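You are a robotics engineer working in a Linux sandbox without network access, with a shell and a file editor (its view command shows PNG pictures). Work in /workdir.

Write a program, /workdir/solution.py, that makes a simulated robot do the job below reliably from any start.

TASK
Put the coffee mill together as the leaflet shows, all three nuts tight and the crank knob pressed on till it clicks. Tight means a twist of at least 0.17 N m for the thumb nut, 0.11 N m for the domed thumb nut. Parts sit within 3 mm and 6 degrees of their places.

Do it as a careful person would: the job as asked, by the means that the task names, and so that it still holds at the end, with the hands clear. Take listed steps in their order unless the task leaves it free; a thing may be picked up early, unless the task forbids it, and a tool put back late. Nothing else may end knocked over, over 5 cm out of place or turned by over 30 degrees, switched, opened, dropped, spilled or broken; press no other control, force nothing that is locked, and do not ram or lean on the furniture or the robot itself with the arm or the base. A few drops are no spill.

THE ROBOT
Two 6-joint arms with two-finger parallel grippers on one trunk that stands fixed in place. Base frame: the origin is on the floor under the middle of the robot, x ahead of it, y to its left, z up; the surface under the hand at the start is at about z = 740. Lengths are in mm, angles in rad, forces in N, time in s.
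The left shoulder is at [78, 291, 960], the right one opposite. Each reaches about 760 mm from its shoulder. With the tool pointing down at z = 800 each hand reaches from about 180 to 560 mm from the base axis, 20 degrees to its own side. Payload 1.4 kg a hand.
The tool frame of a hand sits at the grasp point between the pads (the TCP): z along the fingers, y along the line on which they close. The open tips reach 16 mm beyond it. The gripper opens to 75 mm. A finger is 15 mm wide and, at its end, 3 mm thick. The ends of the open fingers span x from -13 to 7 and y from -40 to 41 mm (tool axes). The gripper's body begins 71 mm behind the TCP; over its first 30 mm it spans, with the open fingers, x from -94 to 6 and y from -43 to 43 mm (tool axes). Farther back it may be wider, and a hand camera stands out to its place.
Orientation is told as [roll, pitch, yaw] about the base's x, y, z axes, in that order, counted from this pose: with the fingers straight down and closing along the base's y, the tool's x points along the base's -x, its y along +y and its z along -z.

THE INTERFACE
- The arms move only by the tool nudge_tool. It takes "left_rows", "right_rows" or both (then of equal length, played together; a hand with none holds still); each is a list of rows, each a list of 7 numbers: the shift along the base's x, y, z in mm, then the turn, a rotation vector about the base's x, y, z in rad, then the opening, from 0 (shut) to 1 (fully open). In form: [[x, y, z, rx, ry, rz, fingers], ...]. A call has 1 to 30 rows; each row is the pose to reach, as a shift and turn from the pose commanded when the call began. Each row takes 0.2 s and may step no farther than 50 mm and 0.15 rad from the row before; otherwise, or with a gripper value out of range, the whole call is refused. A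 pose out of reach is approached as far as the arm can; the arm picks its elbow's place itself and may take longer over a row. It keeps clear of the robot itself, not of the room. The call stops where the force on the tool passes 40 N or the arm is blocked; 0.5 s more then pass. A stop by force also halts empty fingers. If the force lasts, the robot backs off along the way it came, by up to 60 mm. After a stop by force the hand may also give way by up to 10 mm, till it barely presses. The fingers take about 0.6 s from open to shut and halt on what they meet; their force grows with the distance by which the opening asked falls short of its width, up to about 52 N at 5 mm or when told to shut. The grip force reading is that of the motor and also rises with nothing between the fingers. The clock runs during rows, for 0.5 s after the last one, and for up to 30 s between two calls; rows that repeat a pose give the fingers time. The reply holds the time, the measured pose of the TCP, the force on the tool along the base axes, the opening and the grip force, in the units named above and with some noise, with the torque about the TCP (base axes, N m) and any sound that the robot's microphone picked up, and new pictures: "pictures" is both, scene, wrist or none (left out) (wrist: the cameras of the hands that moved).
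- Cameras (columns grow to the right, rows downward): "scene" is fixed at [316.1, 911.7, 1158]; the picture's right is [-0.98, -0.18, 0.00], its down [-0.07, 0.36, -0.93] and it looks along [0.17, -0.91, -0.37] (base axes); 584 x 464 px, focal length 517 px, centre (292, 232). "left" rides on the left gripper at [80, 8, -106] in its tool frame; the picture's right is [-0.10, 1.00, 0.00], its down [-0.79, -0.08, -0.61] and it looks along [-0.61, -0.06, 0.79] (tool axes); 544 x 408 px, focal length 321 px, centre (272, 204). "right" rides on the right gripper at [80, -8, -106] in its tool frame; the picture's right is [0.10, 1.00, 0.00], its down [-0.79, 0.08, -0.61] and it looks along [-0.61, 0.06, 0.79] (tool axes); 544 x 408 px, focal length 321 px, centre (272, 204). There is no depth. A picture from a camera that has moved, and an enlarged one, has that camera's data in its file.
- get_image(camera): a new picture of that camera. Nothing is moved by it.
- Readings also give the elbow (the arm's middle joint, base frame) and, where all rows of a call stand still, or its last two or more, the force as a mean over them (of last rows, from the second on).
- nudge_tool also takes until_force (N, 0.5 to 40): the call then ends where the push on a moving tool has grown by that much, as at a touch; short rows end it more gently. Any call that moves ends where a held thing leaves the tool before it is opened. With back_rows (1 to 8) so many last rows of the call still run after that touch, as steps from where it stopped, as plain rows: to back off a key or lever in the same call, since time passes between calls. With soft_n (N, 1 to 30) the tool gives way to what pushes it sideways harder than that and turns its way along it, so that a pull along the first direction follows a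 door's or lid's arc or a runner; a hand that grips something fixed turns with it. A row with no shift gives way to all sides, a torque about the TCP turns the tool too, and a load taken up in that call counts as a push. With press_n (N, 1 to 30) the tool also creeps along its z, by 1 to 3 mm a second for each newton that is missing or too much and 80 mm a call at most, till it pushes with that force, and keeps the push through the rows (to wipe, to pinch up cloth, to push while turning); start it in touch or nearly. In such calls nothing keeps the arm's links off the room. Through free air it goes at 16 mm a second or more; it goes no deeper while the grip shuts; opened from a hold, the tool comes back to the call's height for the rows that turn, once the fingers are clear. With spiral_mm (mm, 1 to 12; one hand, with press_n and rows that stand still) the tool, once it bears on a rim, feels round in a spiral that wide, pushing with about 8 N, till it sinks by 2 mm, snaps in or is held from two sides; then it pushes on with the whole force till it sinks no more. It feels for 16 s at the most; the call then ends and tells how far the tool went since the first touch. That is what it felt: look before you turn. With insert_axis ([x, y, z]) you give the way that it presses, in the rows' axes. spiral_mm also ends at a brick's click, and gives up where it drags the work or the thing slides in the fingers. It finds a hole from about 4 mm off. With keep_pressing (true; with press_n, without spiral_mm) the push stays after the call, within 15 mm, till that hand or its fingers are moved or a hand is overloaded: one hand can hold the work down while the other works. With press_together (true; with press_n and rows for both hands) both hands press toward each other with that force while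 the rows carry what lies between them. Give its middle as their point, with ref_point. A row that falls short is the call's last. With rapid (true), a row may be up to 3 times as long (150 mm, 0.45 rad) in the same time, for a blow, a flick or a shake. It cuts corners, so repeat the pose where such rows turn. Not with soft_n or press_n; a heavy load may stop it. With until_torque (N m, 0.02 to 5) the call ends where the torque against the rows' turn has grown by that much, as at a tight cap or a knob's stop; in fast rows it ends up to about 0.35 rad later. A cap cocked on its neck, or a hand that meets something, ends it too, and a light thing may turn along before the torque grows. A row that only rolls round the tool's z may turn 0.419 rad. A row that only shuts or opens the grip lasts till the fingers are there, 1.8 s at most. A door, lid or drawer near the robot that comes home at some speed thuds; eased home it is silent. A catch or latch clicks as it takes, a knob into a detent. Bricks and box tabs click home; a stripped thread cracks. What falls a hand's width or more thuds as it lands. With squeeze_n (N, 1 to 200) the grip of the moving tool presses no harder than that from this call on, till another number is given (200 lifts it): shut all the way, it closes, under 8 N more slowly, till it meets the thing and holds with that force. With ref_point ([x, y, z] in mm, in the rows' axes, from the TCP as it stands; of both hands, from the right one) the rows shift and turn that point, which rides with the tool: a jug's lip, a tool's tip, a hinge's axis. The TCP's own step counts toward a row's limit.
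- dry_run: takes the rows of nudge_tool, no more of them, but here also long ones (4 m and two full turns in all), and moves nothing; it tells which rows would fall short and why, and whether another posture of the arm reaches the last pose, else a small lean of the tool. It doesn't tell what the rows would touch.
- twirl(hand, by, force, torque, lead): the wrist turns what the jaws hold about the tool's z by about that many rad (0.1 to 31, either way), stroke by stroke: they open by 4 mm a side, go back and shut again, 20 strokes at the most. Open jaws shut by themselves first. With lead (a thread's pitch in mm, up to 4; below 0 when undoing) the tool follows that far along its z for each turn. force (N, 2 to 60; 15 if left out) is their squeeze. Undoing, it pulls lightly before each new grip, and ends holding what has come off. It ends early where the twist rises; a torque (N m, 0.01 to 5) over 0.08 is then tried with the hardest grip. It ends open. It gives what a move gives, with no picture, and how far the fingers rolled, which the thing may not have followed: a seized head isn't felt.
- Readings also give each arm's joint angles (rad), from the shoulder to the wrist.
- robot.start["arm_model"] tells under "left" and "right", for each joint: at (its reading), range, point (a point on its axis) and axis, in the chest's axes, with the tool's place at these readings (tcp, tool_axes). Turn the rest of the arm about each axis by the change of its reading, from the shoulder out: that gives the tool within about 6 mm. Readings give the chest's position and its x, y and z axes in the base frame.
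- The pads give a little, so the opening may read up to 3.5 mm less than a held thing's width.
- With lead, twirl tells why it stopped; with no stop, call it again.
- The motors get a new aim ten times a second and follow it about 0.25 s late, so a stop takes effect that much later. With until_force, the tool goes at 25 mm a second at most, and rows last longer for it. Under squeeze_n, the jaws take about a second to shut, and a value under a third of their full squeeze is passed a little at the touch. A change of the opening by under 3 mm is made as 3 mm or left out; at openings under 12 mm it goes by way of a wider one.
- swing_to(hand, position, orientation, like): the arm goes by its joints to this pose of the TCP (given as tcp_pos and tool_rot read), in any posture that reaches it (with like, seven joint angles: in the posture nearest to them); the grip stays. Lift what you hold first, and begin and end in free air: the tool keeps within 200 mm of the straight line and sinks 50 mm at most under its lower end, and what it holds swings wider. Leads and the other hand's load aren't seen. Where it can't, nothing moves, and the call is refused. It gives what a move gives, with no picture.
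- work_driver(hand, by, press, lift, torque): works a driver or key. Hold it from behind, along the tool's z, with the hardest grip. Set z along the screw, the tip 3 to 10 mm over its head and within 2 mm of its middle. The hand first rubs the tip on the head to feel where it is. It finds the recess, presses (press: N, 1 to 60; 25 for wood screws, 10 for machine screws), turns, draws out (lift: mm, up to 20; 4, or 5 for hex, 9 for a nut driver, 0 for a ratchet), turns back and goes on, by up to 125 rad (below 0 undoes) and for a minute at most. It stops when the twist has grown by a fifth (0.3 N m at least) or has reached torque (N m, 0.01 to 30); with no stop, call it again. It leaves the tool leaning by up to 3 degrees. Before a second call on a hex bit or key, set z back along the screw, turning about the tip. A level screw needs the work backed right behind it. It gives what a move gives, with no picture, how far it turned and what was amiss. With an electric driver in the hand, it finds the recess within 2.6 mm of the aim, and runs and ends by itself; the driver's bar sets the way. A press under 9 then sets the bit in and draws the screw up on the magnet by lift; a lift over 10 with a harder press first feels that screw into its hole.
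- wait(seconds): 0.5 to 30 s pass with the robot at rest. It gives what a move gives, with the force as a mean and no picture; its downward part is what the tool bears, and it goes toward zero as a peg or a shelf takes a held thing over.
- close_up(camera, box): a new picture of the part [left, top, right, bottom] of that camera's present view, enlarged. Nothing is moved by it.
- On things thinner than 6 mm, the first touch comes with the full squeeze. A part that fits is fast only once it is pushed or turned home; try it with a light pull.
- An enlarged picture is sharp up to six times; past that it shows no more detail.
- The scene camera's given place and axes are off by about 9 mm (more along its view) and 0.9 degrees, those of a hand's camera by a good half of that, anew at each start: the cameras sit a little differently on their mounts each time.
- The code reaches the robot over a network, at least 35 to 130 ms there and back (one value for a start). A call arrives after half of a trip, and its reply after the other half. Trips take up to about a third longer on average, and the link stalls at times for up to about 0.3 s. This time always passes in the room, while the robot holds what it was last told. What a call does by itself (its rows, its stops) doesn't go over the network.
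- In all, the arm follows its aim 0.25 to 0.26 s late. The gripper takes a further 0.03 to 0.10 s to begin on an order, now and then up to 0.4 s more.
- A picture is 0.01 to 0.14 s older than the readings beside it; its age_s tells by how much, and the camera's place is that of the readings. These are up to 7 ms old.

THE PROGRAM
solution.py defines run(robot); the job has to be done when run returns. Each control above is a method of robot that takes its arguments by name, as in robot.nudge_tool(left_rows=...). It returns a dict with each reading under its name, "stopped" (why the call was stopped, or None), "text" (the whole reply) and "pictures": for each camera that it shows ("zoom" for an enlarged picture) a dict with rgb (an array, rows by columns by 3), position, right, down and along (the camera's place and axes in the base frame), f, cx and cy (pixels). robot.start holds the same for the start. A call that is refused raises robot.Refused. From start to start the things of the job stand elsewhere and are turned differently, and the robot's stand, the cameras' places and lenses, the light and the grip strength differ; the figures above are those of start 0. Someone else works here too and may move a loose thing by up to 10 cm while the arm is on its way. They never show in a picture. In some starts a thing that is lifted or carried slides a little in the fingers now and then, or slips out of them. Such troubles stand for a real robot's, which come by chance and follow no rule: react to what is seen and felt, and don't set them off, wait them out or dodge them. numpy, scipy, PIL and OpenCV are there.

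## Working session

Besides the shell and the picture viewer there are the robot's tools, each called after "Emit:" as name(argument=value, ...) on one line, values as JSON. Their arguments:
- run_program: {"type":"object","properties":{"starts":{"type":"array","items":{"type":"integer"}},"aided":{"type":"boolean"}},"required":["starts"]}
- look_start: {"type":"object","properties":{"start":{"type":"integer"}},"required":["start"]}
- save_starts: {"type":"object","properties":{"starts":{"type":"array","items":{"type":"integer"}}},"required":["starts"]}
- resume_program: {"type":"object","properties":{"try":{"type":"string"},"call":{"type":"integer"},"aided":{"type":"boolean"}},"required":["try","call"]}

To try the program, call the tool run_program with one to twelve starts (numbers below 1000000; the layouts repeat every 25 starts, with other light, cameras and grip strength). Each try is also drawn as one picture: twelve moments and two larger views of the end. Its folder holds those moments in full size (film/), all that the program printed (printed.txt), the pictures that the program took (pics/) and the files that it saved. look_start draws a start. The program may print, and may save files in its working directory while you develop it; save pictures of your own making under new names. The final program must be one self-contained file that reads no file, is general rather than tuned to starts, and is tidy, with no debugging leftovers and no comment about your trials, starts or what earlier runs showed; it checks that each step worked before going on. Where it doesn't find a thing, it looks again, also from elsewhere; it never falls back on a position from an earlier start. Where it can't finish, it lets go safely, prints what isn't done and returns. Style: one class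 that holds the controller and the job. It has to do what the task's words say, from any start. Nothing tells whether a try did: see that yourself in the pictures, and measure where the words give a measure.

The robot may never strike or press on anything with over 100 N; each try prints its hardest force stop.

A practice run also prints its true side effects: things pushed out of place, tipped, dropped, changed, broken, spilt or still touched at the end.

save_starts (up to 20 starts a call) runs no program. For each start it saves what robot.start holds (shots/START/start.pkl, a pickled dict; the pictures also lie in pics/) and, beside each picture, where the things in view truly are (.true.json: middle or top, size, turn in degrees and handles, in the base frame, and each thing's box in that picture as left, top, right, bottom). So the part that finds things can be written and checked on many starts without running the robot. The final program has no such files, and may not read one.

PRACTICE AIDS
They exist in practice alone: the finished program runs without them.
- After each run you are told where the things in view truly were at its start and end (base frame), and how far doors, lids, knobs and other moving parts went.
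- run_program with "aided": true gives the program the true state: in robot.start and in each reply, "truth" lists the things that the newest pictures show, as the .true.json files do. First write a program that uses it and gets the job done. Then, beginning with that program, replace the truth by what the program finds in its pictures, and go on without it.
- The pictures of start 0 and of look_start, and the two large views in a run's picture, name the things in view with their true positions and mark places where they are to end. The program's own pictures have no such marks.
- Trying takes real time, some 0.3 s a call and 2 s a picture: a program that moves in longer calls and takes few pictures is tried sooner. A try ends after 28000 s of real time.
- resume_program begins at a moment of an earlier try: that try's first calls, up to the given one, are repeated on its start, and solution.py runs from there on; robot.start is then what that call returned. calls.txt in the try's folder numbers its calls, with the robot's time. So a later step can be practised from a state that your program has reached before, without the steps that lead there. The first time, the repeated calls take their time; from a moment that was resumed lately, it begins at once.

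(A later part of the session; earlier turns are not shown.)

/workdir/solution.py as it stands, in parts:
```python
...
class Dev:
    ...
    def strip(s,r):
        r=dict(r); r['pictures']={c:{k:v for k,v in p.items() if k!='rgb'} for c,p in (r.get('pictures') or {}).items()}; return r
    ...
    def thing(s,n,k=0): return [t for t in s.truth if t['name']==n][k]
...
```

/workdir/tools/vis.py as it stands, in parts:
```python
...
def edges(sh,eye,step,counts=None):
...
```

View /workdir/viz/m1.png

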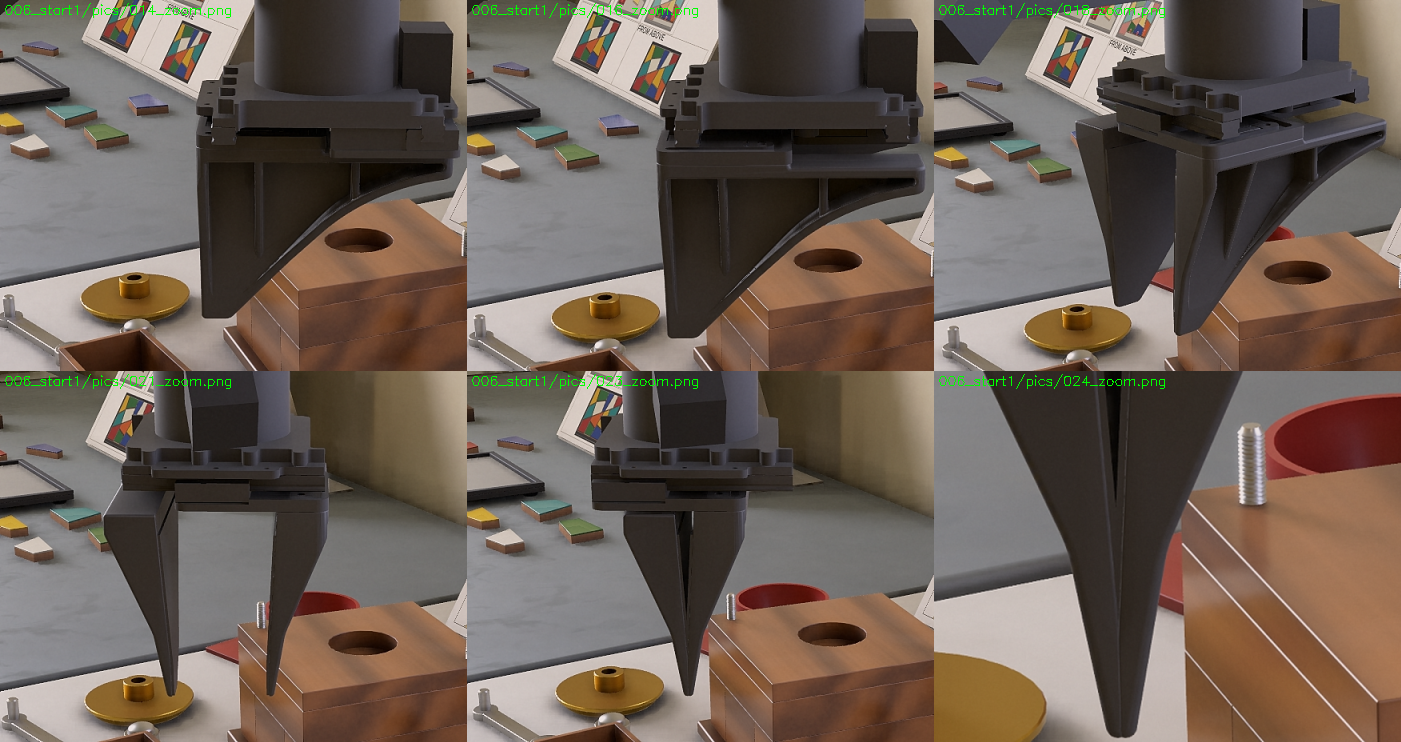

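```bash
mkdir -p /workdir/src; cd /workdir/src; cat > a_geom.py <<'E'
"""Put the coffee mill together.

The parts are found by fitting their outlines to the hand cameras' pictures, and the same
pictures calibrate the arms.  Lengths are in mm, angles in rad, poses are 4 x 4 matrices.
"""
import itertools
import math
from types import SimpleNamespace as Record

import cv2
import numpy as np
from scipy.spatial import ConvexHull
from scipy.spatial.transform import Rotation

TABLE = 740.0
DEG = math.pi / 180


# ---------------------------------------------------------------- poses

def shift(x=0.0, y=0.0, z=0.0):
    pose = np.eye(4)
    pose[:3, 3] = x, y, z
    return pose


def turn(axis, angle):
    """A turn about the x, y or z axis (0, 1 or 2)."""
    i, j = (axis + 1) % 3, (axis + 2) % 3
    pose = np.eye(4)
    pose[i, i] = pose[j, j] = math.cos(angle)
    pose[j, i] = math.sin(angle)
    pose[i, j] = -pose[j, i]
    return pose


def placed(position, rotation):
    pose = shift(*position)
    pose[:3, :3] = rotation
    return pose


def standing(x, y, z, yaw=0.0):
    return shift(x, y, z) @ turn(2, yaw)


def inverse(pose):
    return placed(-pose[:3, :3].T @ pose[:3, 3], pose[:3, :3].T)


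def carry(pose, points):
    return np.asarray(points, float) @ pose[:3, :3].T + pose[:3, 3]


def displaced(pose, twist):
    """The pose after a shift and a turn about its own origin, both in the outer axes."""
    rotation = cv2.Rodrigues(np.array(twist[3:], float))[0]
    return placed(pose[:3, 3] + twist[:3], rotation @ pose[:3, :3])


def twist_between(start, end):
    rotation = Rotation.from_matrix(end[:3, :3] @ start[:3, :3].T).as_rotvec()
    return np.r_[end[:3, 3] - start[:3, 3], rotation]


def raised(pose, height):
    return shift(z=height) @ pose


def yaw_of(pose):
    return math.atan2(pose[1, 0] - pose[0, 1], pose[0, 0] + pose[1, 1])


def lean_of(pose):
    return math.acos(np.clip(pose[2, 2], -1, 1))


def upright(pose):
    return standing(*pose[:3, 3], yaw_of(pose))


def wrapped(angle, period=2 * math.pi):
    return (angle + period / 2) % period - period / 2


def length(vector):
    return float(np.linalg.norm(vector))


def both_axes(rotation):
    """Turns twists, where the rotation turns vectors."""
    return np.kron(np.eye(2), rotation)


def pointing(yaw=0.0, pitch=0.0, roll=0.0):
    """A hand's orientation: fingers down at zero, swung away from the camera by pitch."""
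    return turn(2, yaw) @ turn(1, -pitch) @ turn(0, roll) @ turn(1, math.pi)


# ---------------------------------------------------------------- solids

def box(x0, x1, y0, y1, z0, z1):
    return Record(round=False, low=np.array([x0, y0, z0], float), high=np.array([x1, y1, z1], float))


def lathe(profile, frame=np.eye(4), rims=None):
    """A solid of revolution from (radius, z) pairs; rims names those that are sharp edges."""
    r, z = np.array(profile, float).T
    return Record(round=True, r=r, z=z, frame=frame, rims=range(len(r)) if rims is None else rims)


def disc(radius, z0, z1, x=0.0, y=0.0):
    return lathe([(radius, z0), (radius, z1)], shift(x, y))


def inside(solid, points, margin):
    if not solid.round:
        return ((points > solid.low - margin) & (points < solid.high + margin)).all(-1)
    local = carry(inverse(solid.frame), points)
    z = local[..., 2]
    near = np.hypot(local[..., 0], local[..., 1]) < np.interp(z, solid.z, solid.r) + margin
    return near & (z > solid.z[0] - margin) & (z < solid.z[-1] + margin)


def filled(shape, points, margin=-0.15):
    result = np.zeros(points.shape[:-1], bool)
    for solid in shape.solids:
        result |= inside(solid, points, margin)
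    for hole in shape.holes:
        result &= ~inside(hole, points, -margin)
    return result


def segment(a, b, step):
    """Points along a straight edge, and its direction at each."""
    size = length(b - a)
    count = round(size / step)
    share = (np.arange(count) + 0.5) / max(count, 1)
    return a + (b - a) * share[:, None], np.tile((b - a) / max(size, 1e-9), (count, 1))


def circle(radius, z, step):
    angle = np.linspace(0, 2 * math.pi, max(12, int(2 * math.pi * radius / step)), endpoint=False)
    cos, sin = np.cos(angle), np.sin(angle)
    return np.c_[radius * cos, radius * sin, np.full(len(angle), z)], np.c_[-sin, cos, 0 * cos]


def solid_edges(solid, eye, step):
    """The sharp edges of a solid and, if an eye is given, its contours as seen from there."""
    if not solid.round:
        corners = [np.array(c) for c in itertools.product(*zip(solid.low, solid.high))]
        return [segment(a, b, step) for a, b in itertools.combinations(corners, 2) if (a != b).sum() == 1]
    r, z = solid.r, solid.z
    found = [circle(r[i], z[i], step) for i in solid.rims]
    if eye is not None:
        eye = carry(inverse(solid.frame), eye)
        for i in np.flatnonzero(np.diff(z) > 0.5):
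            cos = (r[i] + (r[i + 1] - r[i]) / (z[i + 1] - z[i]) * (eye[2] - z[i])) / (length(eye[:2]) + 1e-6)
            for side in (-1, 1) if abs(cos) < 1 else ():
                angle = math.atan2(eye[1], eye[0]) + side * math.acos(cos)
                out = np.array([math.cos(angle), math.sin(angle)])
                found.append(segment(np.r_[out * r[i], z[i]], np.r_[out * r[i + 1], z[i + 1]], step))
    return [(carry(solid.frame, p), d @ solid.frame[:3, :3].T) for p, d in found]


def shape_edges(shape, eye, step):
    found = [e for s in shape.solids for e in solid_edges(s, eye, step)]
    found += [e for s in shape.holes for e in solid_edges(s, None, step)]
    return np.concatenate([e[0] for e in found]), np.concatenate([e[1] for e in found])


def solid_skin(solid, step):
    """Points all over the surface of a solid."""
    def spread(a, b):
        return np.linspace(a, b, 2 + int(np.linalg.norm(np.subtract(b, a)) / step))
    if not solid.round:
        grid = np.stack(np.meshgrid(*map(spread, solid.low, solid.high)), -1).reshape(-1, 3)
        return grid[~inside(solid, grid, -0.01)]
    profile = np.c_[np.r_[0, solid.r, 0], np.r_[solid.z[0], solid.z, solid.z[-1]]]
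    rings = [circle(r, z, step)[0] for a, b in zip(profile, profile[1:]) for r, z in spread(a, b)[1:]]
    return carry(solid.frame, np.concatenate(rings))


def make_shape(solids, holes=(), step=4.0):
    shape = Record(solids=list(solids), holes=list(holes))
    skin = np.concatenate([solid_skin(s, step) for s in shape.solids + shape.holes])
    shape.skin = skin[filled(shape, skin, 0.05)]
    shape.low, shape.high = shape.skin.min(0), shape.skin.max(0)
    shape.middle = (shape.low + shape.high) / 2
    shape.reach = np.linalg.norm(shape.skin - shape.middle, axis=1).max() + 1
    shape.radius = np.linalg.norm(shape.skin[:, :2], axis=1).max()
    return shape


# ---------------------------------------------------------------- the mill's parts

STUDS = [(52.5, 52.5), (-52.5, -52.5)]
FRONTWARD = shift(z=23) @ turn(0, math.pi / 2)
CRANK_ARM = 84.5
SHAPES = {
    'case': make_shape(
        [box(-73, 73, -73, 73, 0.2, 8.8), box(-65, 65, -65, 65, 8.8, 89)]
        + [disc(2.9, 89, 107.5, *stud) for stud in STUDS],
        [box(-30.4, 30.4, -65, 32, 8.8, 51), disc(22.5, 74.5, 89), disc(5.7, 55, 74.5)], step=5),
    'drawer': make_shape(
        [box(-29, 29, -33, 62, 0.3, 39.5), box(-35, 35, -40, -33, 0.3, 46.3),
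         lathe([(3.7, 40), (3.7, 53.5)], FRONTWARD), lathe([(8.5, 53.5), (8.5, 61.7)], FRONTWARD)],
        [box(-25, 25, -33, 58.5, 4, 39.5)]),
    'ring': make_shape([disc(21.9, 0.3, 23.7)], [lathe([(14.4, 0.3), (14.4, 20.8), (17.5, 23.7)])]),
    'spindle': make_shape(
        [disc(4.9, 0.3, 17), lathe([(13.7, 17), (7.5, 37.3)]), disc(4.9, 37.3, 102.5),
         box(-3.4, 3.4, -3.4, 3.4, 102.5, 113.2), disc(3, 113.2, 129.6)], step=3),
    'hopper': make_shape(
        [box(-63, 63, -63, 63, 0.2, 3.5), lathe([(24.2, 3.5), (38.4, 40.2)])],
        [lathe([(20.3, 0.2), (35.3, 40.2)])] + [disc(3.6, 0.2, 3.5, *stud) for stud in STUDS]),
    'nut': make_shape([disc(7.9, 0.3, 12.4), disc(11, 12.4, 23.7)], [disc(3.2, 0.3, 23.7)], step=3),
    'lid': make_shape([disc(30, 0.3, 5.6), disc(39.5, 5.6, 9.2), disc(10.9, 9.2, 22)], [disc(5.5, 0.3, 22)]),
    'bush': make_shape([disc(9, 0.5, 9.5)], [disc(5.55, 0.5, 9.5)], step=3),
    'wheel': make_shape([disc(18, 0.5, 7.5)], [disc(5.55, 0.5, 7.5)]),
    'crank': make_shape(
        [disc(10.8, 0.3, 10), box(8, 79, -5.5, 5.5, 0.3, 6), disc(8.9, 0.3, 6.3, CRANK_ARM),
         disc(3.9, 6.3, 20.8, CRANK_ARM)], [box(-3.8, 3.8, -3.8, 3.8, 0.3, 10)], step=3),
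    'washer': make_shape([disc(10, 0.5, 2.5)], [disc(3.55, 0.5, 2.5)], step=3),
    'dome': make_shape(
        [disc(12, 0.3, 14.4), lathe([(9.4, 14.4), (8.2, 18.5), (5, 22), (0.1, 23)], rims=[0])], step=3),
    'knob': make_shape(
        [lathe([(9.1, 0.3), (8.5, 7), (13.7, 14), (15.3, 20), (14.6, 26), (10.9, 31), (7.6, 33.2)],
               rims=[0, 6])], step=3),
    'block': make_shape([box(-25, 25, -76, 24, 0.3, 25), box(-3.5, 3.5, -67, -37, 25, 33)]),
}


E
cat > b_arm.py <<'E'
# ---------------------------------------------------------------- the arms

AXES = [2, 1, 1, 1, 0, 2]
LINKS = [shift(20, 0, 0), shift(0, 0, 264), shift(245, 0, 60), shift(0, 0, -74), np.eye(4),
         shift(-44, 0, -166.3) @ turn(1, math.pi)]
LOWEST = np.array([-2.5, -1.536, -1.536, -3.107, -1.536, -2.06])
HIGHEST = np.array([2.5, 2.059, 1.483, -0.035, 1.536, 2.06])
# How far a joint's aim must lead it, forward and backward, before friction lets it follow.
LEAD_UP = np.array([5.5, 16, 13, 7, 9.5, 8]) * 1e-3
LEAD_DOWN = np.array([5.5, 22, 13, 9, 9.5, 8]) * 1e-3
# Backlash between a joint's reading and its link; gravity takes up most of it in the middle joints.
PLAY = np.array([4, 0, 1, 1, 3, 2]) * 1e-3
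# An arm's calibration: shift and tilt of its foot, zero of each joint, place of the camera.
CALIBRATION_MEAN = np.r_[0, 0, 0, 0, -0.015, np.zeros(12)]
CALIBRATION_SPREAD = np.r_[[6] * 3, [0.012] * 2, [0.03] * 6, [4.5] * 3, [0.005] * 3]


def joint_frames(foot, angles):
    """The frame of each joint, and last that of the tool."""
    frames = [foot]
    for axis, angle, link in zip(AXES, angles, LINKS):
        frames.append(frames[-1] @ turn(axis, angle) @ link)
    return frames


def joint_angles(foot, tool):
    """The angles that put the tool at this pose, and how far they stay inside their range."""
    wrist = inverse(foot) @ tool @ inverse(LINKS[5])
    x, y, z = wrist[:3, 3]
    swing = math.atan2(y, x)
    r = turn(2, -swing) @ wrist
    pitch = math.atan2(r[0, 2], r[2, 2])
    out, up = math.hypot(x, y) - 20 + 74 * math.sin(pitch), z + 74 * math.cos(pitch)
    upper, fore, span = 264, math.hypot(245, 60), math.hypot(out, up)
    cos = (span ** 2 - upper ** 2 - fore ** 2) / (2 * upper * fore)
    bend = math.acos(max(-1, min(1, cos)))
    shoulder = math.atan2(out, up) - math.atan2(fore * math.sin(bend), upper + fore * math.cos(bend))
    elbow = bend - math.atan2(245, 60)
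    angles = np.array([swing, shoulder, elbow, pitch - shoulder - elbow,
                       -math.asin(max(-1, min(1, r[1, 2]))), math.atan2(r[1, 0], r[1, 1])])
    room = min((angles - LOWEST).min(), (HIGHEST - angles).min(), (bend - 0.3) / 2)
    return angles, room


def joint_effects(frames, point):
    """The twist of a point on the hand for a turn of each joint, as columns."""
    axes = np.array([f[:3, axis] for f, axis in zip(frames, AXES)])
    pivots = np.array([f[:3, 3] for f in frames[:6]])
    return np.r_[np.cross(axes, point - pivots).T, axes.T]


def true_foot(arm):
    return displaced(arm.foot, np.r_[arm.calibration[:5], 0])


def camera_mount(arm):
    return displaced(arm.mount, arm.calibration[11:])


def link_angles(arm, readings, push):
    return readings + arm.calibration[5:11] - PLAY * push


def hand_hulls(opening):
    """The hand as convex pieces in the tool frame: corner points and face planes of each."""
    def slab(x0, x1, y0, y1, z0, z1):
        return list(itertools.product((x0, x1), (y0, y1), (z0, z1)))
    # Sections of a finger: z, far edge, and thickness at the near and at the far edge.
    sections = [(15.5, -4.5, 2.3, 2.3), (-12.7, -28, 7.5, 5), (-36, -50, 17, 8), (-49, -94, 23, 12),
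                (-57, -94, 23, 23)]
    pieces = []
    for side in (-1, 1):
        for pair in zip(sections, sections[1:]):
            pieces.append([(x, side * (opening / 2 + w), z) for z, far, near_w, far_w in pair
                           for x, w in ((8, 0), (8, near_w), (far, 0), (far, far_w))])
    pieces += [slab(-96, 8, -44, 44, -90, -57), slab(-94, -10, -35, 35, -200, -90),
               slab(-10, 97, -24, 24, -130, -92)]
    return [Record(corners=np.array(p, float), planes=np.unique(ConvexHull(p).equations.round(5), axis=0))
            for p in pieces]


def hull_distance(hulls, points):
    """The least distance, or a little less, from the pieces to any of the points."""
    least = 60.0
    for hull in hulls:
        low, high = hull.corners.min(0) - least, hull.corners.max(0) + least
        near = points[((points > low - 1) & (points < high + 1)).all(1)]
        if len(near):
            least = min(least, max(0.0, (near @ hull.planes[:, :3].T + hull.planes[:, 3]).max(1).min()))
    return least


def behind_hulls(hulls, points, eye, margin):
    """Which of the points one of the pieces hides from the eye."""
    hidden = np.zeros(len(points), bool)
    for hull in hulls:
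        at_point = points @ hull.planes[:, :3].T + hull.planes[:, 3] - margin
        rate = hull.planes[:, :3] @ eye + hull.planes[:, 3] - margin - at_point
        crossing = -at_point / np.where(np.abs(rate) < 1e-9, 1e-9, rate)
        enter = np.where(rate < 0, crossing, 0).max(1)
        leave = np.where(rate >= 0, crossing, 1).min(1)
        hidden |= np.maximum(enter, 0) < np.minimum(leave, 1)
    return hidden


E
cat > c_vis.py <<'E'
# ---------------------------------------------------------------- pictures

MARCH = np.r_[0.6, 1.2, 2, np.arange(3, 230, 2.5)]
FINGER_WIRE = np.array([(7.7, 2, 15.3), (7.7, 7.4, -12.7), (7.9, 22.4, -49.2), (8, 0, 15),
                        (-5.5, 0, 13.3), (-45.6, 1.8, -33.4)])


def make_view(picture, camera, tool, opening):
    """A hand camera's picture, with the poses of the camera and of the hand that hides part of it."""
    rgb = np.asarray(picture['rgb'])
    image = cv2.GaussianBlur(np.sqrt(rgb.astype(np.float32) * 255 + 400), (0, 0), 0.7)
    return Record(rgb=rgb, image=image, f=picture['f'], centre=np.array([picture['cx'], picture['cy']]),
                  size=np.array(rgb.shape[1::-1]), camera=camera, tool=tool, opening=opening,
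                  hulls=hand_hulls(opening)[:-1], field=None)


def project(view, points):
    local = carry(inverse(view.camera), points)
    return local[..., :2] / np.maximum(local[..., 2:], 1) * view.f + view.centre


def sight_lines(view, pixels):
    flat = (np.asarray(pixels, float) - view.centre) / view.f
    return np.concatenate([flat, np.ones(flat.shape[:-1] + (1,))], -1) @ view.camera[:3, :3].T


def on_level(view, pixels, z):
    lines = sight_lines(view, pixels)
    return view.camera[:3, 3] + lines * ((z - view.camera[2, 3]) / np.minimum(lines[..., 2:], -1e-3))


def sample(image, pixels):
    pixels = np.atleast_2d(pixels - 0.5).astype(np.float32)
    return cv2.remap(image, pixels[..., 0], pixels[..., 1], cv2.INTER_LINEAR, borderMode=cv2.BORDER_REPLICATE)


def behind_shape(shape, pose, points, eye):
    back = inverse(pose)
    points = carry(back, points)
    lines = carry(back, eye) - points
    lines /= np.linalg.norm(lines, axis=1)[:, None]
    along = ((shape.middle - points) * lines).sum(1)
    miss = np.linalg.norm(points + lines * along[:, None] - shape.middle, axis=1)
    hidden = (miss < shape.reach) & (along > -shape.reach)
    if hidden.any():
        steps = np.maximum(along[hidden] - shape.reach, 0)[:, None] + MARCH[MARCH < 2 * shape.reach]
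        hidden[hidden] = filled(shape, points[hidden, None] + lines[hidden, None] * steps[..., None]).any(1)
    return hidden


def in_sight(view, points, blockers):
    """Which points show in the picture, past the hand and the (shape, pose) pairs."""
    pixels = project(view, points)
    seen = ((pixels > 3) & (pixels < view.size - 3)).all(1)
    eye, back = view.camera[:3, 3], inverse(view.tool)
    seen[seen] = ~behind_hulls(view.hulls, carry(back, points[seen]), carry(back, eye), 0.7)
    for shape, pose in blockers:
        seen[seen] = ~behind_shape(shape, pose, points[seen], eye)
    return seen


def edge_normals(view, points, directions):
    """Where edge points lie in the picture, the edges' normals there, and the pixels per mm along them."""
    pixels = project(view, points)
    along = (project(view, points + 0.05 * directions) - pixels) / 0.05
    stretch = np.linalg.norm(along, axis=1) + 1e-9
    return pixels, np.c_[-along[:, 1], along[:, 0]] / stretch[:, None], stretch


def outline(view, shape, pose, others=(), spacing=4.0):
    """The edge points of a shape that should show, about `spacing` pixels apart."""
    eye = view.camera[:3, 3]
    scale = view.f / length(carry(pose, shape.middle) - eye)
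    points, directions = shape_edges(shape, carry(inverse(pose), eye), spacing / scale)
    points, directions = carry(pose, points), directions @ pose[:3, :3].T
    pixels, normals, stretch = edge_normals(view, points, directions)
    seen = stretch > 0.2 * scale
    seen[seen] = in_sight(view, points[seen], [(shape, pose), *others])
    return Record(points=points[seen], pixels=pixels[seen], normals=normals[seen], scale=scale)


def edges_across(view, pixels, normals, width):
    """The three strongest edges within `width` pixels along each normal: offsets and strengths."""
    steps = np.arange(-width - 2, width + 3)
    line = pixels[:, None] + normals[:, None] * steps[:, None]
    aside = np.c_[normals[:, 1], -normals[:, 0]][:, None]
    profile = sum(sample(view.image, line + k * aside) for k in (-1.5, 0, 1.5)) / 3
    slope = np.linalg.norm(profile[:, 2:] - profile[:, :-2], axis=2) / 2
    before, here, after = slope[:, :-2], slope[:, 1:-1], slope[:, 2:]
    strength = np.where((here > before) & (here >= after), here, 0)
    offset = steps[2:-2] + 0.5 * (before - after) / np.minimum(before - 2 * here + after, -1e-6) * (strength > 0)
    best = np.argsort(-strength, 1)[:, :3]
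    return np.take_along_axis(offset, best, 1), np.take_along_axis(strength, best, 1)


def pixel_effects(view, points, pixels, normals, origin):
    """How far each edge point moves along its normal for a twist about the origin."""
    depth = carry(inverse(view.camera), points)[:, 2:]
    slant = -((pixels - view.centre) / view.f * normals).sum(1)
    push = np.c_[normals, slant] * view.f / depth @ view.camera[:3, :3].T
    return np.c_[push, np.cross(points - origin, push)]


def match_edges(effects, offsets, strengths, stiffness, pull, width, blur):
    """The twist that best lays the edge points on edges, against a spring that holds the prior."""
    twist = np.zeros(effects.shape[1])
    rows = np.arange(len(effects))
    for spread in np.geomspace(max(width * 0.6, blur), max(width * 0.25, blur), 7):
        miss = offsets - (effects @ twist)[:, None]
        fitness = np.clip((strengths - 1) / 8, 0, 1) ** 0.7 / (1 + (miss / spread) ** 2) ** 2
        best = fitness.argmax(1)
        weight = fitness[rows, best] / (2 * blur) ** 2
        information = effects.T @ (effects * weight[:, None])
        twist = np.linalg.solve(information + stiffness, effects.T @ (weight * offsets[rows, best]) + pull)
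    hits = (np.abs(offsets - (effects @ twist)[:, None]) < 1.6 * blur) & (strengths > 2)
    return twist, information, hits.any(1)


def refine(view, shape, pose, spread, others=(), widths=(3, 1.5, 0.8), prior=None):
    """Fit a shape's pose to the picture, searching the given widths (mm) in turn.

    spread is the doubt, in the prior pose's own axes, of its three shifts and three turns.
    """
    prior = pose if prior is None else prior
    axes = both_axes(prior[:3, :3])
    stiffness = axes @ np.diag(np.array(spread, float) ** -2) @ axes.T
    for width in widths:
        edge = outline(view, shape, pose, others)
        if len(edge.points) < 10:
            return Record(pose=pose, support=0.0, count=0, information=np.zeros((6, 6)))
        width, blur = max(2, round(width * edge.scale)), max(0.75, 0.22 * edge.scale)
        effects = pixel_effects(view, edge.points, edge.pixels, edge.normals, pose[:3, 3])
        twist, information, hits = match_edges(effects, *edges_across(view, edge.pixels, edge.normals, width),
                                               stiffness, stiffness @ twist_between(pose, prior), width, blur)
        pose = displaced(pose, twist)
    return Record(pose=pose, support=hits.mean(), count=len(hits), information=information)


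def edge_field(image, blur):
    """Edge direction at each pixel as a double angle, of length near one at any clear edge."""
    dx, dy = cv2.Sobel(image, cv2.CV_32F, 1, 0) / 8, cv2.Sobel(image, cv2.CV_32F, 0, 1) / 8
    cos, sin = (dx * dx - dy * dy).sum(2), (2 * dx * dy).sum(2)
    return cv2.GaussianBlur(np.dstack([cos, sin]) / (np.hypot(cos, sin) + 12)[..., None], (0, 0), blur)


def doubled(normals):
    return np.c_[normals[:, 0] ** 2 - normals[:, 1] ** 2, 2 * normals[:, 0] * normals[:, 1]]


def seek(view, shape, pose, radius, others=()):
    """Slide a shape across the line of sight, by up to `radius` mm, to where it best meets edges."""
    edge = outline(view, shape, pose, others)
    if len(edge.points) < 10:
        return pose
    if view.field is None:
        view.field = edge_field(view.image, max(1.2, 0.4 * edge.scale))
    reach = int(radius * edge.scale) + 1
    field = np.pad(view.field, ((reach, reach), (reach, reach), (0, 0)))
    score = np.zeros((2 * reach + 1, 2 * reach + 1), np.float32)
    for (u, v), direction in zip(edge.pixels.astype(int), doubled(edge.normals).astype(np.float32)):
        score += field[v:v + 2 * reach + 1, u:u + 2 * reach + 1] @ direction
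    step = np.array(cv2.minMaxLoc(score)[3]) - reach
    depth = carry(inverse(view.camera), edge.points)[:, 2].mean()
    return shift(*view.camera[:3, :2] @ step * depth / view.f) @ pose


def finger_edges(opening, camera_y):
    """Points on the fingers' edges that the hand's own camera sees, with their directions."""
    found = []
    for side in (-1, 1):
        wire = FINGER_WIRE * (1, side, 1) + (0, side * opening / 2, 0)
        runs = [(0, 1), (1, 2)] + [(3, 4), (4, 5)] * int(side * camera_y < opening / 2 - 6)
        found += [segment(0.93 * wire[a] + 0.07 * wire[b], 0.13 * wire[a] + 0.87 * wire[b], 1.5) for a, b in runs]
    return np.concatenate([f[0] for f in found]), np.concatenate([f[1] for f in found])


def fit_mount(views, mount):
    """Where the camera sits on the hand, from pictures of its fingers at several openings."""
    wires = [finger_edges(view.opening, mount[1, 3]) for view in views]
    grid = np.stack(np.meshgrid(*[np.arange(-14, 14.1, 1.0)] * 3), -1).reshape(-1, 3)
    score = -(grid ** 2).sum(1) / 100
    for view, (points, directions) in zip(views, wires):
        view.camera = mount
        normals = edge_normals(view, points[::2], directions[::2])[1]
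        seen = sample(edge_field(view.image, 1.2), project(view, points[::2] - grid[:, None]))
        score += (seen * doubled(normals)).sum((1, 2))
    twist = np.r_[grid[score.argmax()], 0, 0, 0]
    stiffness = np.diag(CALIBRATION_SPREAD[11:] ** -2)
    for width in (4, 3, 2, 2):
        parts = []
        for view, (points, directions) in zip(views, wires):
            view.camera = displaced(mount, twist)
            pixels, normals, _ = edge_normals(view, points, directions)
            parts.append((-pixel_effects(view, points, pixels, normals, view.camera[:3, 3]),
                          *edges_across(view, pixels, normals, width)))
        step, information, hits = match_edges(*map(np.concatenate, zip(*parts)), stiffness, -stiffness @ twist,
                                              width, 0.75)
        twist = twist + step
    return Record(twist=twist, information=information, support=hits.mean())


def loosened(information, spread):
    """The information that is left of a fit when errors of this size come on top."""
    return np.linalg.solve(np.eye(6) + information @ np.diag(np.square(spread)), information)


E
cd /workdir; cat > old/c1.py <<'E'
import pickle,time,json,sys; sys.path.insert(0,'tools')
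exec(''.join(open('src/'+f).read() for f in('a_geom.py','b_arm.py','c_vis.py')))
np.set_printoptions(precision=3,suppress=True,linewidth=170)
print({k:len(s.skin) for k,s in SHAPES.items()})
d=pickle.load(open('shots/6/start.pkl','rb'))
for h in('left','right'):
    foot=shift(*d['arm_model'][h]['point'][0][:2],960)
    T=placed(d[h+'_tcp_pos'],Rotation.from_euler('xyz',d[h+'_tool_rot']).as_matrix())@pointing()
    a,room=joint_angles(foot,T); print(a,room,d[h+'_joint angles'],twist_between(joint_frames(foot,a)[-1],T))
def mount(side):
    s=1 if side=='left' else -1
    al=np.array([-.6092,-.06*s,.7908]); al/=np.linalg.norm(al); r=np.array([-.098*s,.9952,0]); r-=al*(r@al); r/=np.linalg.norm(r)
    return placed([80,8*s,-106],np.array([r,np.cross(al,r),al]).T)
def load(fn,op):
    p=json.load(open(fn[:-4]+'.json')); p['rgb']=cv2.imread(fn)[...,::-1].copy(); return make_view(p,np.eye(4),np.eye(4),op)
t=time.time()
print(fit_mount([load('runs/006_start1/pics/003_right.png',75),load('runs/006_start1/pics/008_right.png',25.1)],mount('right')).twist,time.time()-t)
for s in(0,1,2,3,4,5,6,12):
  for h in('left','right'):
    f=fit_mount([load(f'shots/{s}/pics/000_{h}.png',75)],mount(h)); print(s,h,f.twist,round(f.support,2),np.sqrt(np.diag(np.linalg.inv(f.information+np.diag(CALIBRATION_SPREAD[11:]**-2))))[:3])
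E
python3 old/c1.py
```

```text
{'case': 6942, 'drawer': 3488, 'ring': 751, 'spindle': 914, 'hopper': 3818, 'nut': 473, 'lid': 1382, 'bush': 274, 'wheel': 292, 'crank': 816, 'washer': 190, 'dome': 433, 'knob': 511, 'block': 1318}
[-0.773  0.294 -0.149 -0.154  0.005  0.763] 0.11868187916692366 [0.773, 0.295, 0.0, 1.421, 1.417, 1.576, 0.763] [ 0. -0.  0.  0.  0.  0.]
[ 0.151  0.06   0.137 -0.199  0.01  -0.146] 0.16392005462557663 [0.15, 0.059, 0.0, 1.709, 1.372, 1.56, 0.147] [ 0.  0.  0.  0. -0.  0.]
[-0.258 -2.303  2.167  0.003  0.003  0.004] 0.43604087829589844
0 left [ 2.346 -0.589 -3.981 -0.003 -0.     0.002] 0.96 [0.387 0.699 0.486]
0 right [-1.626 -1.912 -0.089  0.002 -0.001 -0.001] 0.91 [0.361 0.681 0.465]
1 left [ 2.75  -0.445 -4.816 -0.003 -0.002  0.002] 0.95 [0.396 0.695 0.504]
1 right [-0.239 -2.891  1.958  0.001  0.002  0.   ] 0.93 [0.355 0.665 0.462]
2 left [-1.546  2.519 -4.301 -0.    -0.004 -0.001] 0.97 [0.382 0.688 0.469]
2 right [-8.606  2.06   1.507  0.001 -0.003 -0.   ] 0.91 [0.339 0.67  0.436]
3 left [ 2.028  3.323  0.719 -0.006 -0.001  0.003] 0.97 [0.364 0.665 0.468]
3 right [-2.034 -1.672  2.536  0.002 -0.002 -0.001] 0.97 [0.33  0.657 0.424]
4 left [-6.221  1.441  2.025 -0.002 -0.004  0.   ] 0.93 [0.344 0.668 0.428]
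4 right [ 4.882  0.03  -5.578  0.001  0.001 -0.001] 0.95 [0.385 0.692 0.477]
5 left [ 0.897 -0.571 -4.406  0.008 -0.002 -0.004] 0.96 [0.386 0.693 0.49 ]
5 right [ 7.896 -5.031 -5.248 -0.    -0.001  0.001] 0.97 [0.404 0.692 0.51 ]
6 left [-1.819  0.421  7.399 -0.003 -0.002  0.002] 0.98 [0.314 0.638 0.412]
6 right [-0.108  5.672  3.384  0.008 -0.003 -0.006] 0.94 [0.332 0.668 0.462]
12 left [-0.63  -1.606 -2.119  0.003  0.001 -0.001] 0.98 [0.357 0.685 0.45 ]
12 right [-2.9   -2.908 -6.641  0.005 -0.004 -0.003] 0.98 [0.377 0.696 0.464]
```

```bash
cd /workdir/src; cat > d_core.py <<'E'
# ---------------------------------------------------------------- the controller and the job

class Setback(Exception):
    """A step did not work out."""


class MillBuilder:
    def __init__(self, robot):
        self.robot = robot
        self.arms = [self.make_arm(side, sign) for side, sign in (('left', 1), ('right', -1))]
        self.things = {}
        self.shots = []
        self.heard = ''
        self.take_readings(robot.start)
        for arm in self.arms:
            arm.aim = arm.readings.copy()
            arm.asked = arm.opening

    def make_arm(self, side, sign):
        along = np.array([-0.6092, -0.06 * sign, 0.7908])
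        right = np.array([-0.098 * sign, 0.9952, 0])
        axes = Rotation.from_matrix(np.c_[right, np.cross(along, right), along]).as_matrix()
        foot = np.add(self.robot.start['arm_model'][side]['point'][0], self.robot.start['chest position'])
        return Record(side=side, sign=sign, foot=shift(foot[0], foot[1], self.robot.start['chest position'][2]),
                      mount=placed((80, 8 * sign, -106), axes), calibration=CALIBRATION_MEAN.copy(),
                      push=np.zeros(6), lost=False, fingers=None, held=None, grasp=None)

    # ------------------------------------------------------------ talking to the robot

    def call(self, control, **arguments):
        reply = getattr(self.robot, control)(**arguments)
        self.take_readings(reply)
        return reply

    def take_readings(self, reply):
        self.heard += reply.get('text', '')
        for arm in self.arms:
            if f'{arm.side}_tcp_pos' in reply:
                rotation = Rotation.from_euler('xyz', reply[f'{arm.side}_tool_rot']).as_matrix()
                tool = placed(reply[f'{arm.side}_tcp_pos'], rotation) @ pointing()
                arm.readings = joint_angles(arm.foot, tool)[0]
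                arm.opening = reply[f'{arm.side}_opening']

    def angles(self, arm):
        return link_angles(arm, arm.readings, arm.push)

    def hand(self, arm, angles=None):
        """The hand's true pose, as far as the calibration knows it."""
        return joint_frames(true_foot(arm), self.angles(arm) if angles is None else angles)[-1]

    def other(self, arm):
        return self.arms[arm is self.arms[0]]

    # ------------------------------------------------------------ moving

    def drive(self, arm, path, opening=None, touching=False, rest=1, **options):
        """Lead the links through a list of joint angles, allowing for friction and backlash.

        opening is one width (mm) for the whole way or one for each step.
        """
        openings = np.broadcast_to(arm.asked if opening is None else opening, len(path))
        last, aim, aims = self.angles(arm), arm.aim, []
        origin, push, way = arm.readings.copy(), arm.push.copy(), np.zeros(6)
        expected = arm.readings
        for target, width in zip(path, openings):
            moving = np.abs(target - last) > 4e-4
            back = moving & (np.sign(target - last) == -way)
            origin[back], push[back] = expected[back], way[back]
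            way = np.where(moving, np.sign(target - last), way)
            last = np.where(moving, target, last)
            expected = np.where(moving, target - arm.calibration[5:11] + way * PLAY, expected)
            goal = np.where(moving, expected + np.where(way > 0, LEAD_UP, -LEAD_DOWN), aim)
            step = twist_between(joint_frames(arm.foot, aim)[-1], joint_frames(arm.foot, goal)[-1])
            count = 1 + int(max(length(step[:3]) / 46, length(step[3:]) / 0.14))
            aims += [(aim + (goal - aim) * (i + 1) / count, width) for i in range(count)]
            aim = goal
        aims += aims[-1:] * rest
        for first in range(0, len(aims), 30):
            reply = self.send(arm, aims[first:first + 30], **options)
            if reply['stopped']:
                break
        arm.push = np.clip(push + (arm.readings - origin) / np.maximum(PLAY, 1e-4), -1, 1)
        if reply['stopped']:
            arm.aim, arm.lost = arm.readings.copy(), True
        elif not touching:
            arm.aim = arm.aim + np.abs(way) * (arm.readings - expected) * (1.0 if arm.lost else 0.5)
            arm.lost = False
        return reply

    def send(self, arm, aims, **options):
        start = joint_frames(arm.foot, arm.aim)[-1]
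        rows = [twist_between(start, joint_frames(arm.foot, aim)[-1]).tolist() + [float(np.clip(width / 75, 0, 1))]
                for aim, width in aims]
        reply = self.call('nudge_tool', **{f'{arm.side}_rows': rows}, **options)
        arm.aim, arm.asked = aims[-1]
        return reply

    def line(self, arm, start, end, pace=25.0):
        """Joint angles along the straight way between two poses of the hand, or None if out of reach."""
        twist = twist_between(start, end)
        count = 1 + int(max(length(twist[:3]) / pace, length(twist[3:]) / 0.1))
        solved = [joint_angles(true_foot(arm), displaced(start, twist * (i + 1) / count)) for i in range(count)]
        return [angles for angles, _ in solved] if min(room for _, room in solved) > -0.01 else None

    def go(self, arm, goal, pace=25.0, **options):
        path = self.line(arm, self.hand(arm), goal, pace)
        if path is None:
            raise Setback(f'the {arm.side} hand cannot reach its goal')
        return self.drive(arm, path, **options)

    def grip(self, arm, opening, **options):
        return self.send(arm, [(arm.aim, opening)], **options)

    def nudge(self, arm, point, goal, joints):
        """Joint angles that bring a point of the hand to the goal by the given joints alone."""
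        angles = self.angles(arm)
        frames = joint_frames(true_foot(arm), angles)
        place = carry(frames[-1], point)
        effects = joint_effects(frames, place)[:len(goal), joints]
        angles[joints] += np.linalg.lstsq(effects, goal - place[:len(goal)], rcond=None)[0]
        return angles

    def settle(self, arm, goal, point=(0, 0, 0), tolerance=0.5):
        """Bring the hand to the goal, and a point of it exactly over its place there."""
        target = carry(goal, point)
        for _ in range(6):
            hand = self.hand(arm)
            miss = target - carry(hand, point)
            if length(miss[:2]) > 3.5 or abs(miss[2]) > 2 or length(twist_between(hand, goal)[3:]) > 0.025:
                self.go(arm, goal)
            elif length(miss[:2]) > tolerance:
                self.drive(arm, [self.nudge(arm, point, target[:2], [3, 4])])
            else:
                break

    # ------------------------------------------------------------ looking

    def look(self, arm, points=None, picture=None):
        """A new view from the hand's camera, enlarged to the given points if there are any."""
        if picture is None and points is None:
            picture = self.call('get_image', camera=arm.side)['pictures'][arm.side]
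        elif picture is None:
            wide = self.robot.start['pictures'][arm.side]
            lens = Record(camera=self.hand(arm) @ camera_mount(arm), f=wide['f'], centre=(wide['cx'], wide['cy']))
            size = np.array(np.shape(wide['rgb'])[1::-1])
            pixels = np.clip(project(lens, points), 0, size)
            half = size / 2 * np.clip((np.ptp(pixels, axis=0) / size).max(), 0.2, 1)
            middle = np.clip((pixels.min(0) + pixels.max(0)) / 2, half, size - half)
            window = [int(v) for v in (*(middle - half), *(middle + half))]
            picture = self.call('close_up', camera=arm.side, box=window)['pictures']['zoom']
        axes = Rotation.from_matrix(np.array([picture[k] for k in ('right', 'down', 'along')]).T).as_matrix()
        arm.readings = joint_angles(arm.foot, placed(picture['position'], axes) @ inverse(arm.mount))[0]
        hand = self.hand(arm)
        view = make_view(picture, hand @ camera_mount(arm), hand, arm.opening)
        view.shot = Record(arm=arm, readings=arm.readings.copy(), push=arm.push.copy(), slop=np.zeros(6), sightings=[])
        return view

    def note(self, view, thing, fit):
        """Keep a sighting of a thing that stands still, for the calibration."""
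        axes = both_axes(view.camera[:3, :3])
        information = loosened(axes.T @ fit.information @ axes, [0.25, 0.25, 0.8, 0.003, 0.003, 0.002])
        view.shot.sightings.append((thing.anchor, inverse(view.camera) @ fit.pose, information))
        if not any(shot is view.shot for shot in self.shots):
            self.shots.append(view.shot)

    def calibrate(self):
        """Adjust the arms' calibrations and the things' places until all sightings agree."""
        anchors = list({id(s[0]): s[0] for shot in self.shots for s in shot.sightings}.values())
        columns, size = {}, 0
        for group, count in ((self.arms, 17), (anchors, 3), (self.shots, 6)):
            for item in group:
                columns[id(item)], size = np.arange(size, size + count), size + count
        for tolerance in (1e4, 300, 30, 12, 12):
            normal, pull = np.eye(size) * 1e-6, np.zeros(size)

            def hold(index, stiffness, miss):
                normal[np.ix_(index, index)] += stiffness
                pull[index] -= stiffness @ miss

            for arm in self.arms:
                hold(columns[id(arm)], np.diag(CALIBRATION_SPREAD ** -2), arm.calibration - CALIBRATION_MEAN)
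                if arm.fingers:
                    hold(columns[id(arm)][11:], arm.fingers.information, arm.calibration[11:] - arm.fingers.twist)
            for shot in self.shots:
                arm = shot.arm
                hold(columns[id(shot)], np.eye(6) / 0.0017 ** 2, shot.slop)
                frames = joint_frames(true_foot(arm), link_angles(arm, shot.readings, shot.push) + shot.slop)
                camera = frames[-1] @ camera_mount(arm)
                axes = both_axes(camera[:3, :3])
                for anchor, relative, information in shot.sightings:
                    seen = camera @ relative
                    if anchor.round:
                        anchor.pose = standing(*anchor.pose[:3, 3], yaw_of(seen))
                    miss = twist_between(anchor.pose, seen)
                    joints = joint_effects(frames, seen[:3, 3])
                    effects = np.c_[rigid_effects(frames[0][:3, 3], np.eye(3), seen[:3, 3])[:, :5], joints,
                                    rigid_effects(camera[:3, 3], frames[-1][:3, :3], seen[:3, 3]),
                                    -np.eye(6)[:, [0, 1, 5]], joints]
                    weight = axes @ information @ axes.T
                    weight /= 1 + miss @ weight @ miss / tolerance
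                    index = np.r_[columns[id(arm)], columns[id(anchor)], columns[id(shot)]]
                    normal[np.ix_(index, index)] += effects.T @ weight @ effects
                    pull[index] -= effects.T @ weight @ miss
            step = np.linalg.solve(normal, pull)
            for arm in self.arms:
                arm.calibration = arm.calibration + step[columns[id(arm)]]
            for shot in self.shots:
                shot.slop = shot.slop + step[columns[id(shot)]]
            for anchor in anchors:
                x, y, yaw = step[columns[id(anchor)]]
                anchor.pose = displaced(anchor.pose, np.array([x, y, 0, 0, 0, 0 if anchor.round else yaw]))

E
python3 - <<'E'
s=open('/workdir/src/b_arm.py').read()
s=s.replace('''def true_foot(arm):''','''def rigid_effects(pivot, axes, point):
    """The twist of a point for shifts along, and turns about, axes through a pivot, as columns."""
    return np.block([[axes, np.cross(axes.T, point - pivot).T], [np.zeros((3, 3)), axes]])


def true_foot(arm):''')
open('/workdir/src/b_arm.py','w').write(s)
E
cat > /workdir/src/dev.py <<'E'


# ================= dev harness =================
import pickle, time, os, re
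np.set_printoptions(precision=2,suppress=True,linewidth=190)
TN={'coffee mill case':'case','mill drawer':'drawer','grinding ring':'ring','spindle':'spindle','hopper':'hopper','hopper lid':'lid','bush':'bush','setting wheel':'wheel','crank':'crank','washer':'washer','thumb nut':'nut','domed thumb nut':'dome','crank knob':'knob'}
ROUND={'ring','lid','bush','wheel','washer','nut','dome','knob'}
def tpose(t):
    T=standing(*t['centre'][:2],t['foot_top_z'][0],t['yaw']*DEG)
    return T@shift(41.6,0,0)@turn(2,math.pi)@shift(83.2,0,0)@turn(2,math.pi) if t['name']=='crank' and 0 else T@shift(-41.6,0,0) if t['name']=='crank' else T
def ps(T): return f"({T[0,3]:.1f},{T[1,3]:.1f},{T[2,3]:.1f} yaw {yaw_of(T)/DEG:.1f} tilt {T[0,2]/DEG:.1f},{T[1,2]/DEG:.1f})"
def drawn(view,items,scale=1):
    im=cv2.resize(view.rgb[...,::-1],None,fx=scale,fy=scale,interpolation=cv2.INTER_CUBIC).copy()
    for k,(sh,T) in enumerate(items):
        for p in outline(view,sh,T,items[:k]+items[k+1:],6/scale).pixels*scale: cv2.circle(im,(int(p[0]*16-8),int(p[1]*16-8)),10,(0,255,0),-1,cv2.LINE_AA,4)
    return im
class Dev(MillBuilder):
    n=0; truth=None; k=0; verbose=False
    def call(s,control,**a):
        r=super().call(control,**a); s.n+=1; s.last={k:v for k,v in r.items() if k!='pictures'}
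        if r.get('truth'): s.truth=r['truth']
        extra=[l for l in r['text'].split('\n') if not re.match(r'(left|right)_|time_s|chest|(left|right) joints allow|truth',l) and l.strip()] if control not in('close_up','get_image') else []
        if r.get('stopped') or extra: print(f'   [{s.n}] {control}',r.get('stopped'),extra)
        return r
    def save(s,tag):
        d={k:v for k,v in vars(s).items() if k!='robot'}; d['start']=getattr(s,'start0',None) or s.robot.start
        pickle.dump(d,open(f'ck_{tag}.pkl','wb')); print(f'CHECKPOINT {tag} at call {s.n}')
    @classmethod
    def load(c,robot,fn):
        s=c.__new__(c); d=pickle.load(open(fn,'rb')); s.start0=d.pop('start'); vars(s).update(d)
        class R:
            start=s.start0
            def __getattr__(self,k): return getattr(robot,k)
        s.robot=R(); return s
    def pic(s,view,items,tag=''):
        s.k+=1; cv2.imwrite(f'v{s.n:03d}_{s.k:02d}_{tag}.jpg',drawn(view,items))
    def show(s,arm,tag=''):
        h=arm.side; l=s.last
        print(f"[{s.n}] {tag} {ps(s.hand(arm)@turn(1,math.pi))} op {arm.opening} F {l.get(h+'_contact_force')} T {l.get(h+'_wrist_torque')} lag {np.round((arm.aim-arm.readings)*1e3)}")
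    def tr(s,name):
        return [(t['centre'],t['yaw'],t['tilt'],t['foot_top_z']) for t in s.truth if TN.get(t['name'])==name]
    def scene(s,p,r=110):
        c=s.robot.start['pictures']['scene']; Y=np.array([c['right'],c['down'],c['along']])@(np.array(p)-c['position']); u,v=Y[:2]/Y[2]*c['f']+[c['cx'],c['cy']]; w=r*c['f']/Y[2]
        s.call('close_up',camera='scene',box=[int(max(0,u-w*1.26)),int(max(0,v-w)),int(min(584,u+w*1.26)),int(min(464,v+w))])
E
cat > /workdir/tools/b.sh <<'E'
#!/bin/bash
# b.sh extra.py : dev build
cd /workdir; cat src/[a-z]_*.py src/dev.py "$@" > solution.py
E
chmod +x /workdir/tools/b.sh
cat > /workdir/exp/p1.py <<'E'
def run(robot):
    s=Dev(robot); L,R=s.arms
    for t in robot.start['truth']:
        n=TN.get(t['name'])
        if n:
            key=n if n not in s.things else n+'2'
            if n in s.things and length(s.things[n].pose[:2,3]-t['centre'][:2])<5: continue
            s.things[key]=Record(name=key,shape=SHAPES[n],pose=tpose(t),anchor=Record(pose=tpose(t),round=n in ROUND))
    print(list(s.things)); case=s.things['case']; c=case.pose[:3,3]
    def sight(arm,view,first):
        items=[(t.shape,t.anchor.pose) for t in s.things.values()]; out=[]
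        corr=np.eye(4)
        for t in sorted(s.things.values(),key=lambda t:t.name!='case'):
            T=corr@t.anchor.pose; oth=[(o.shape,corr@o.anchor.pose) for o in s.things.values() if o is not t]
            if t is case:
                T=seek(view,t.shape,T,45 if first else 20,oth); f=refine(view,t.shape,T,[20,20,20,.08,.08,.08],oth,(9,6,4,2,1.5)); corr=f.pose@inverse(t.anchor.pose)
            else:
                T=seek(view,t.shape,T,6,oth); f=refine(view,t.shape,T,[5,5,3,.02,.02,.05],oth,(2,1.5))
            if f.support>.6 and f.count>25: s.note(view,t,f); out.append((t.shape,f.pose))
            if t is case: print(arm.side,'case',ps(f.pose),round(f.support,2),f.count)
        s.calibrate(); s.pic(view,out)
    for arm in s.arms:
        view=s.look(arm,picture=robot.start['pictures'][arm.side]); arm.fingers=fit_mount([view],arm.mount); arm.calibration[11:]=arm.fingers.twist
    for arm in s.arms:
        o=s.other(arm); s.go(o,shift(230,o.sign*400,980)@pointing(0,5*DEG))
        for i,(yaw,pitch,dz,back) in enumerate([(0,5,0,110),(-50,5,-20,100),(-85,8,-10,60),(45,10,-30,80),(-20,25,-20,130)]):
            yaw*=arm.sign*DEG; p=c[:2]-back*np.array([math.cos(yaw),math.sin(yaw)])
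            try: r=s.go(arm,shift(*p,985+dz)@pointing(yaw,pitch*DEG),pace=35,pictures='wrist')
            except Setback as e: print(e); continue
            sight(arm,s.look(arm,picture=r['pictures'][arm.side]),i<2)
            print('   ',arm.calibration[:3],arm.calibration[3:11]/DEG,arm.calibration[11:14])
    s.go(R,shift(230,-400,980)@pointing(0,5*DEG))
    for t in s.things.values(): print(t.name,ps(t.pose),ps(t.anchor.pose)); t.pose=t.anchor.pose
    print('slop',np.std([x.slop for x in s.shots],0)*1e3)
    s.save('cal')
E
cd /workdir; tools/b.sh exp/p1.py
```

```text
(no output)
```

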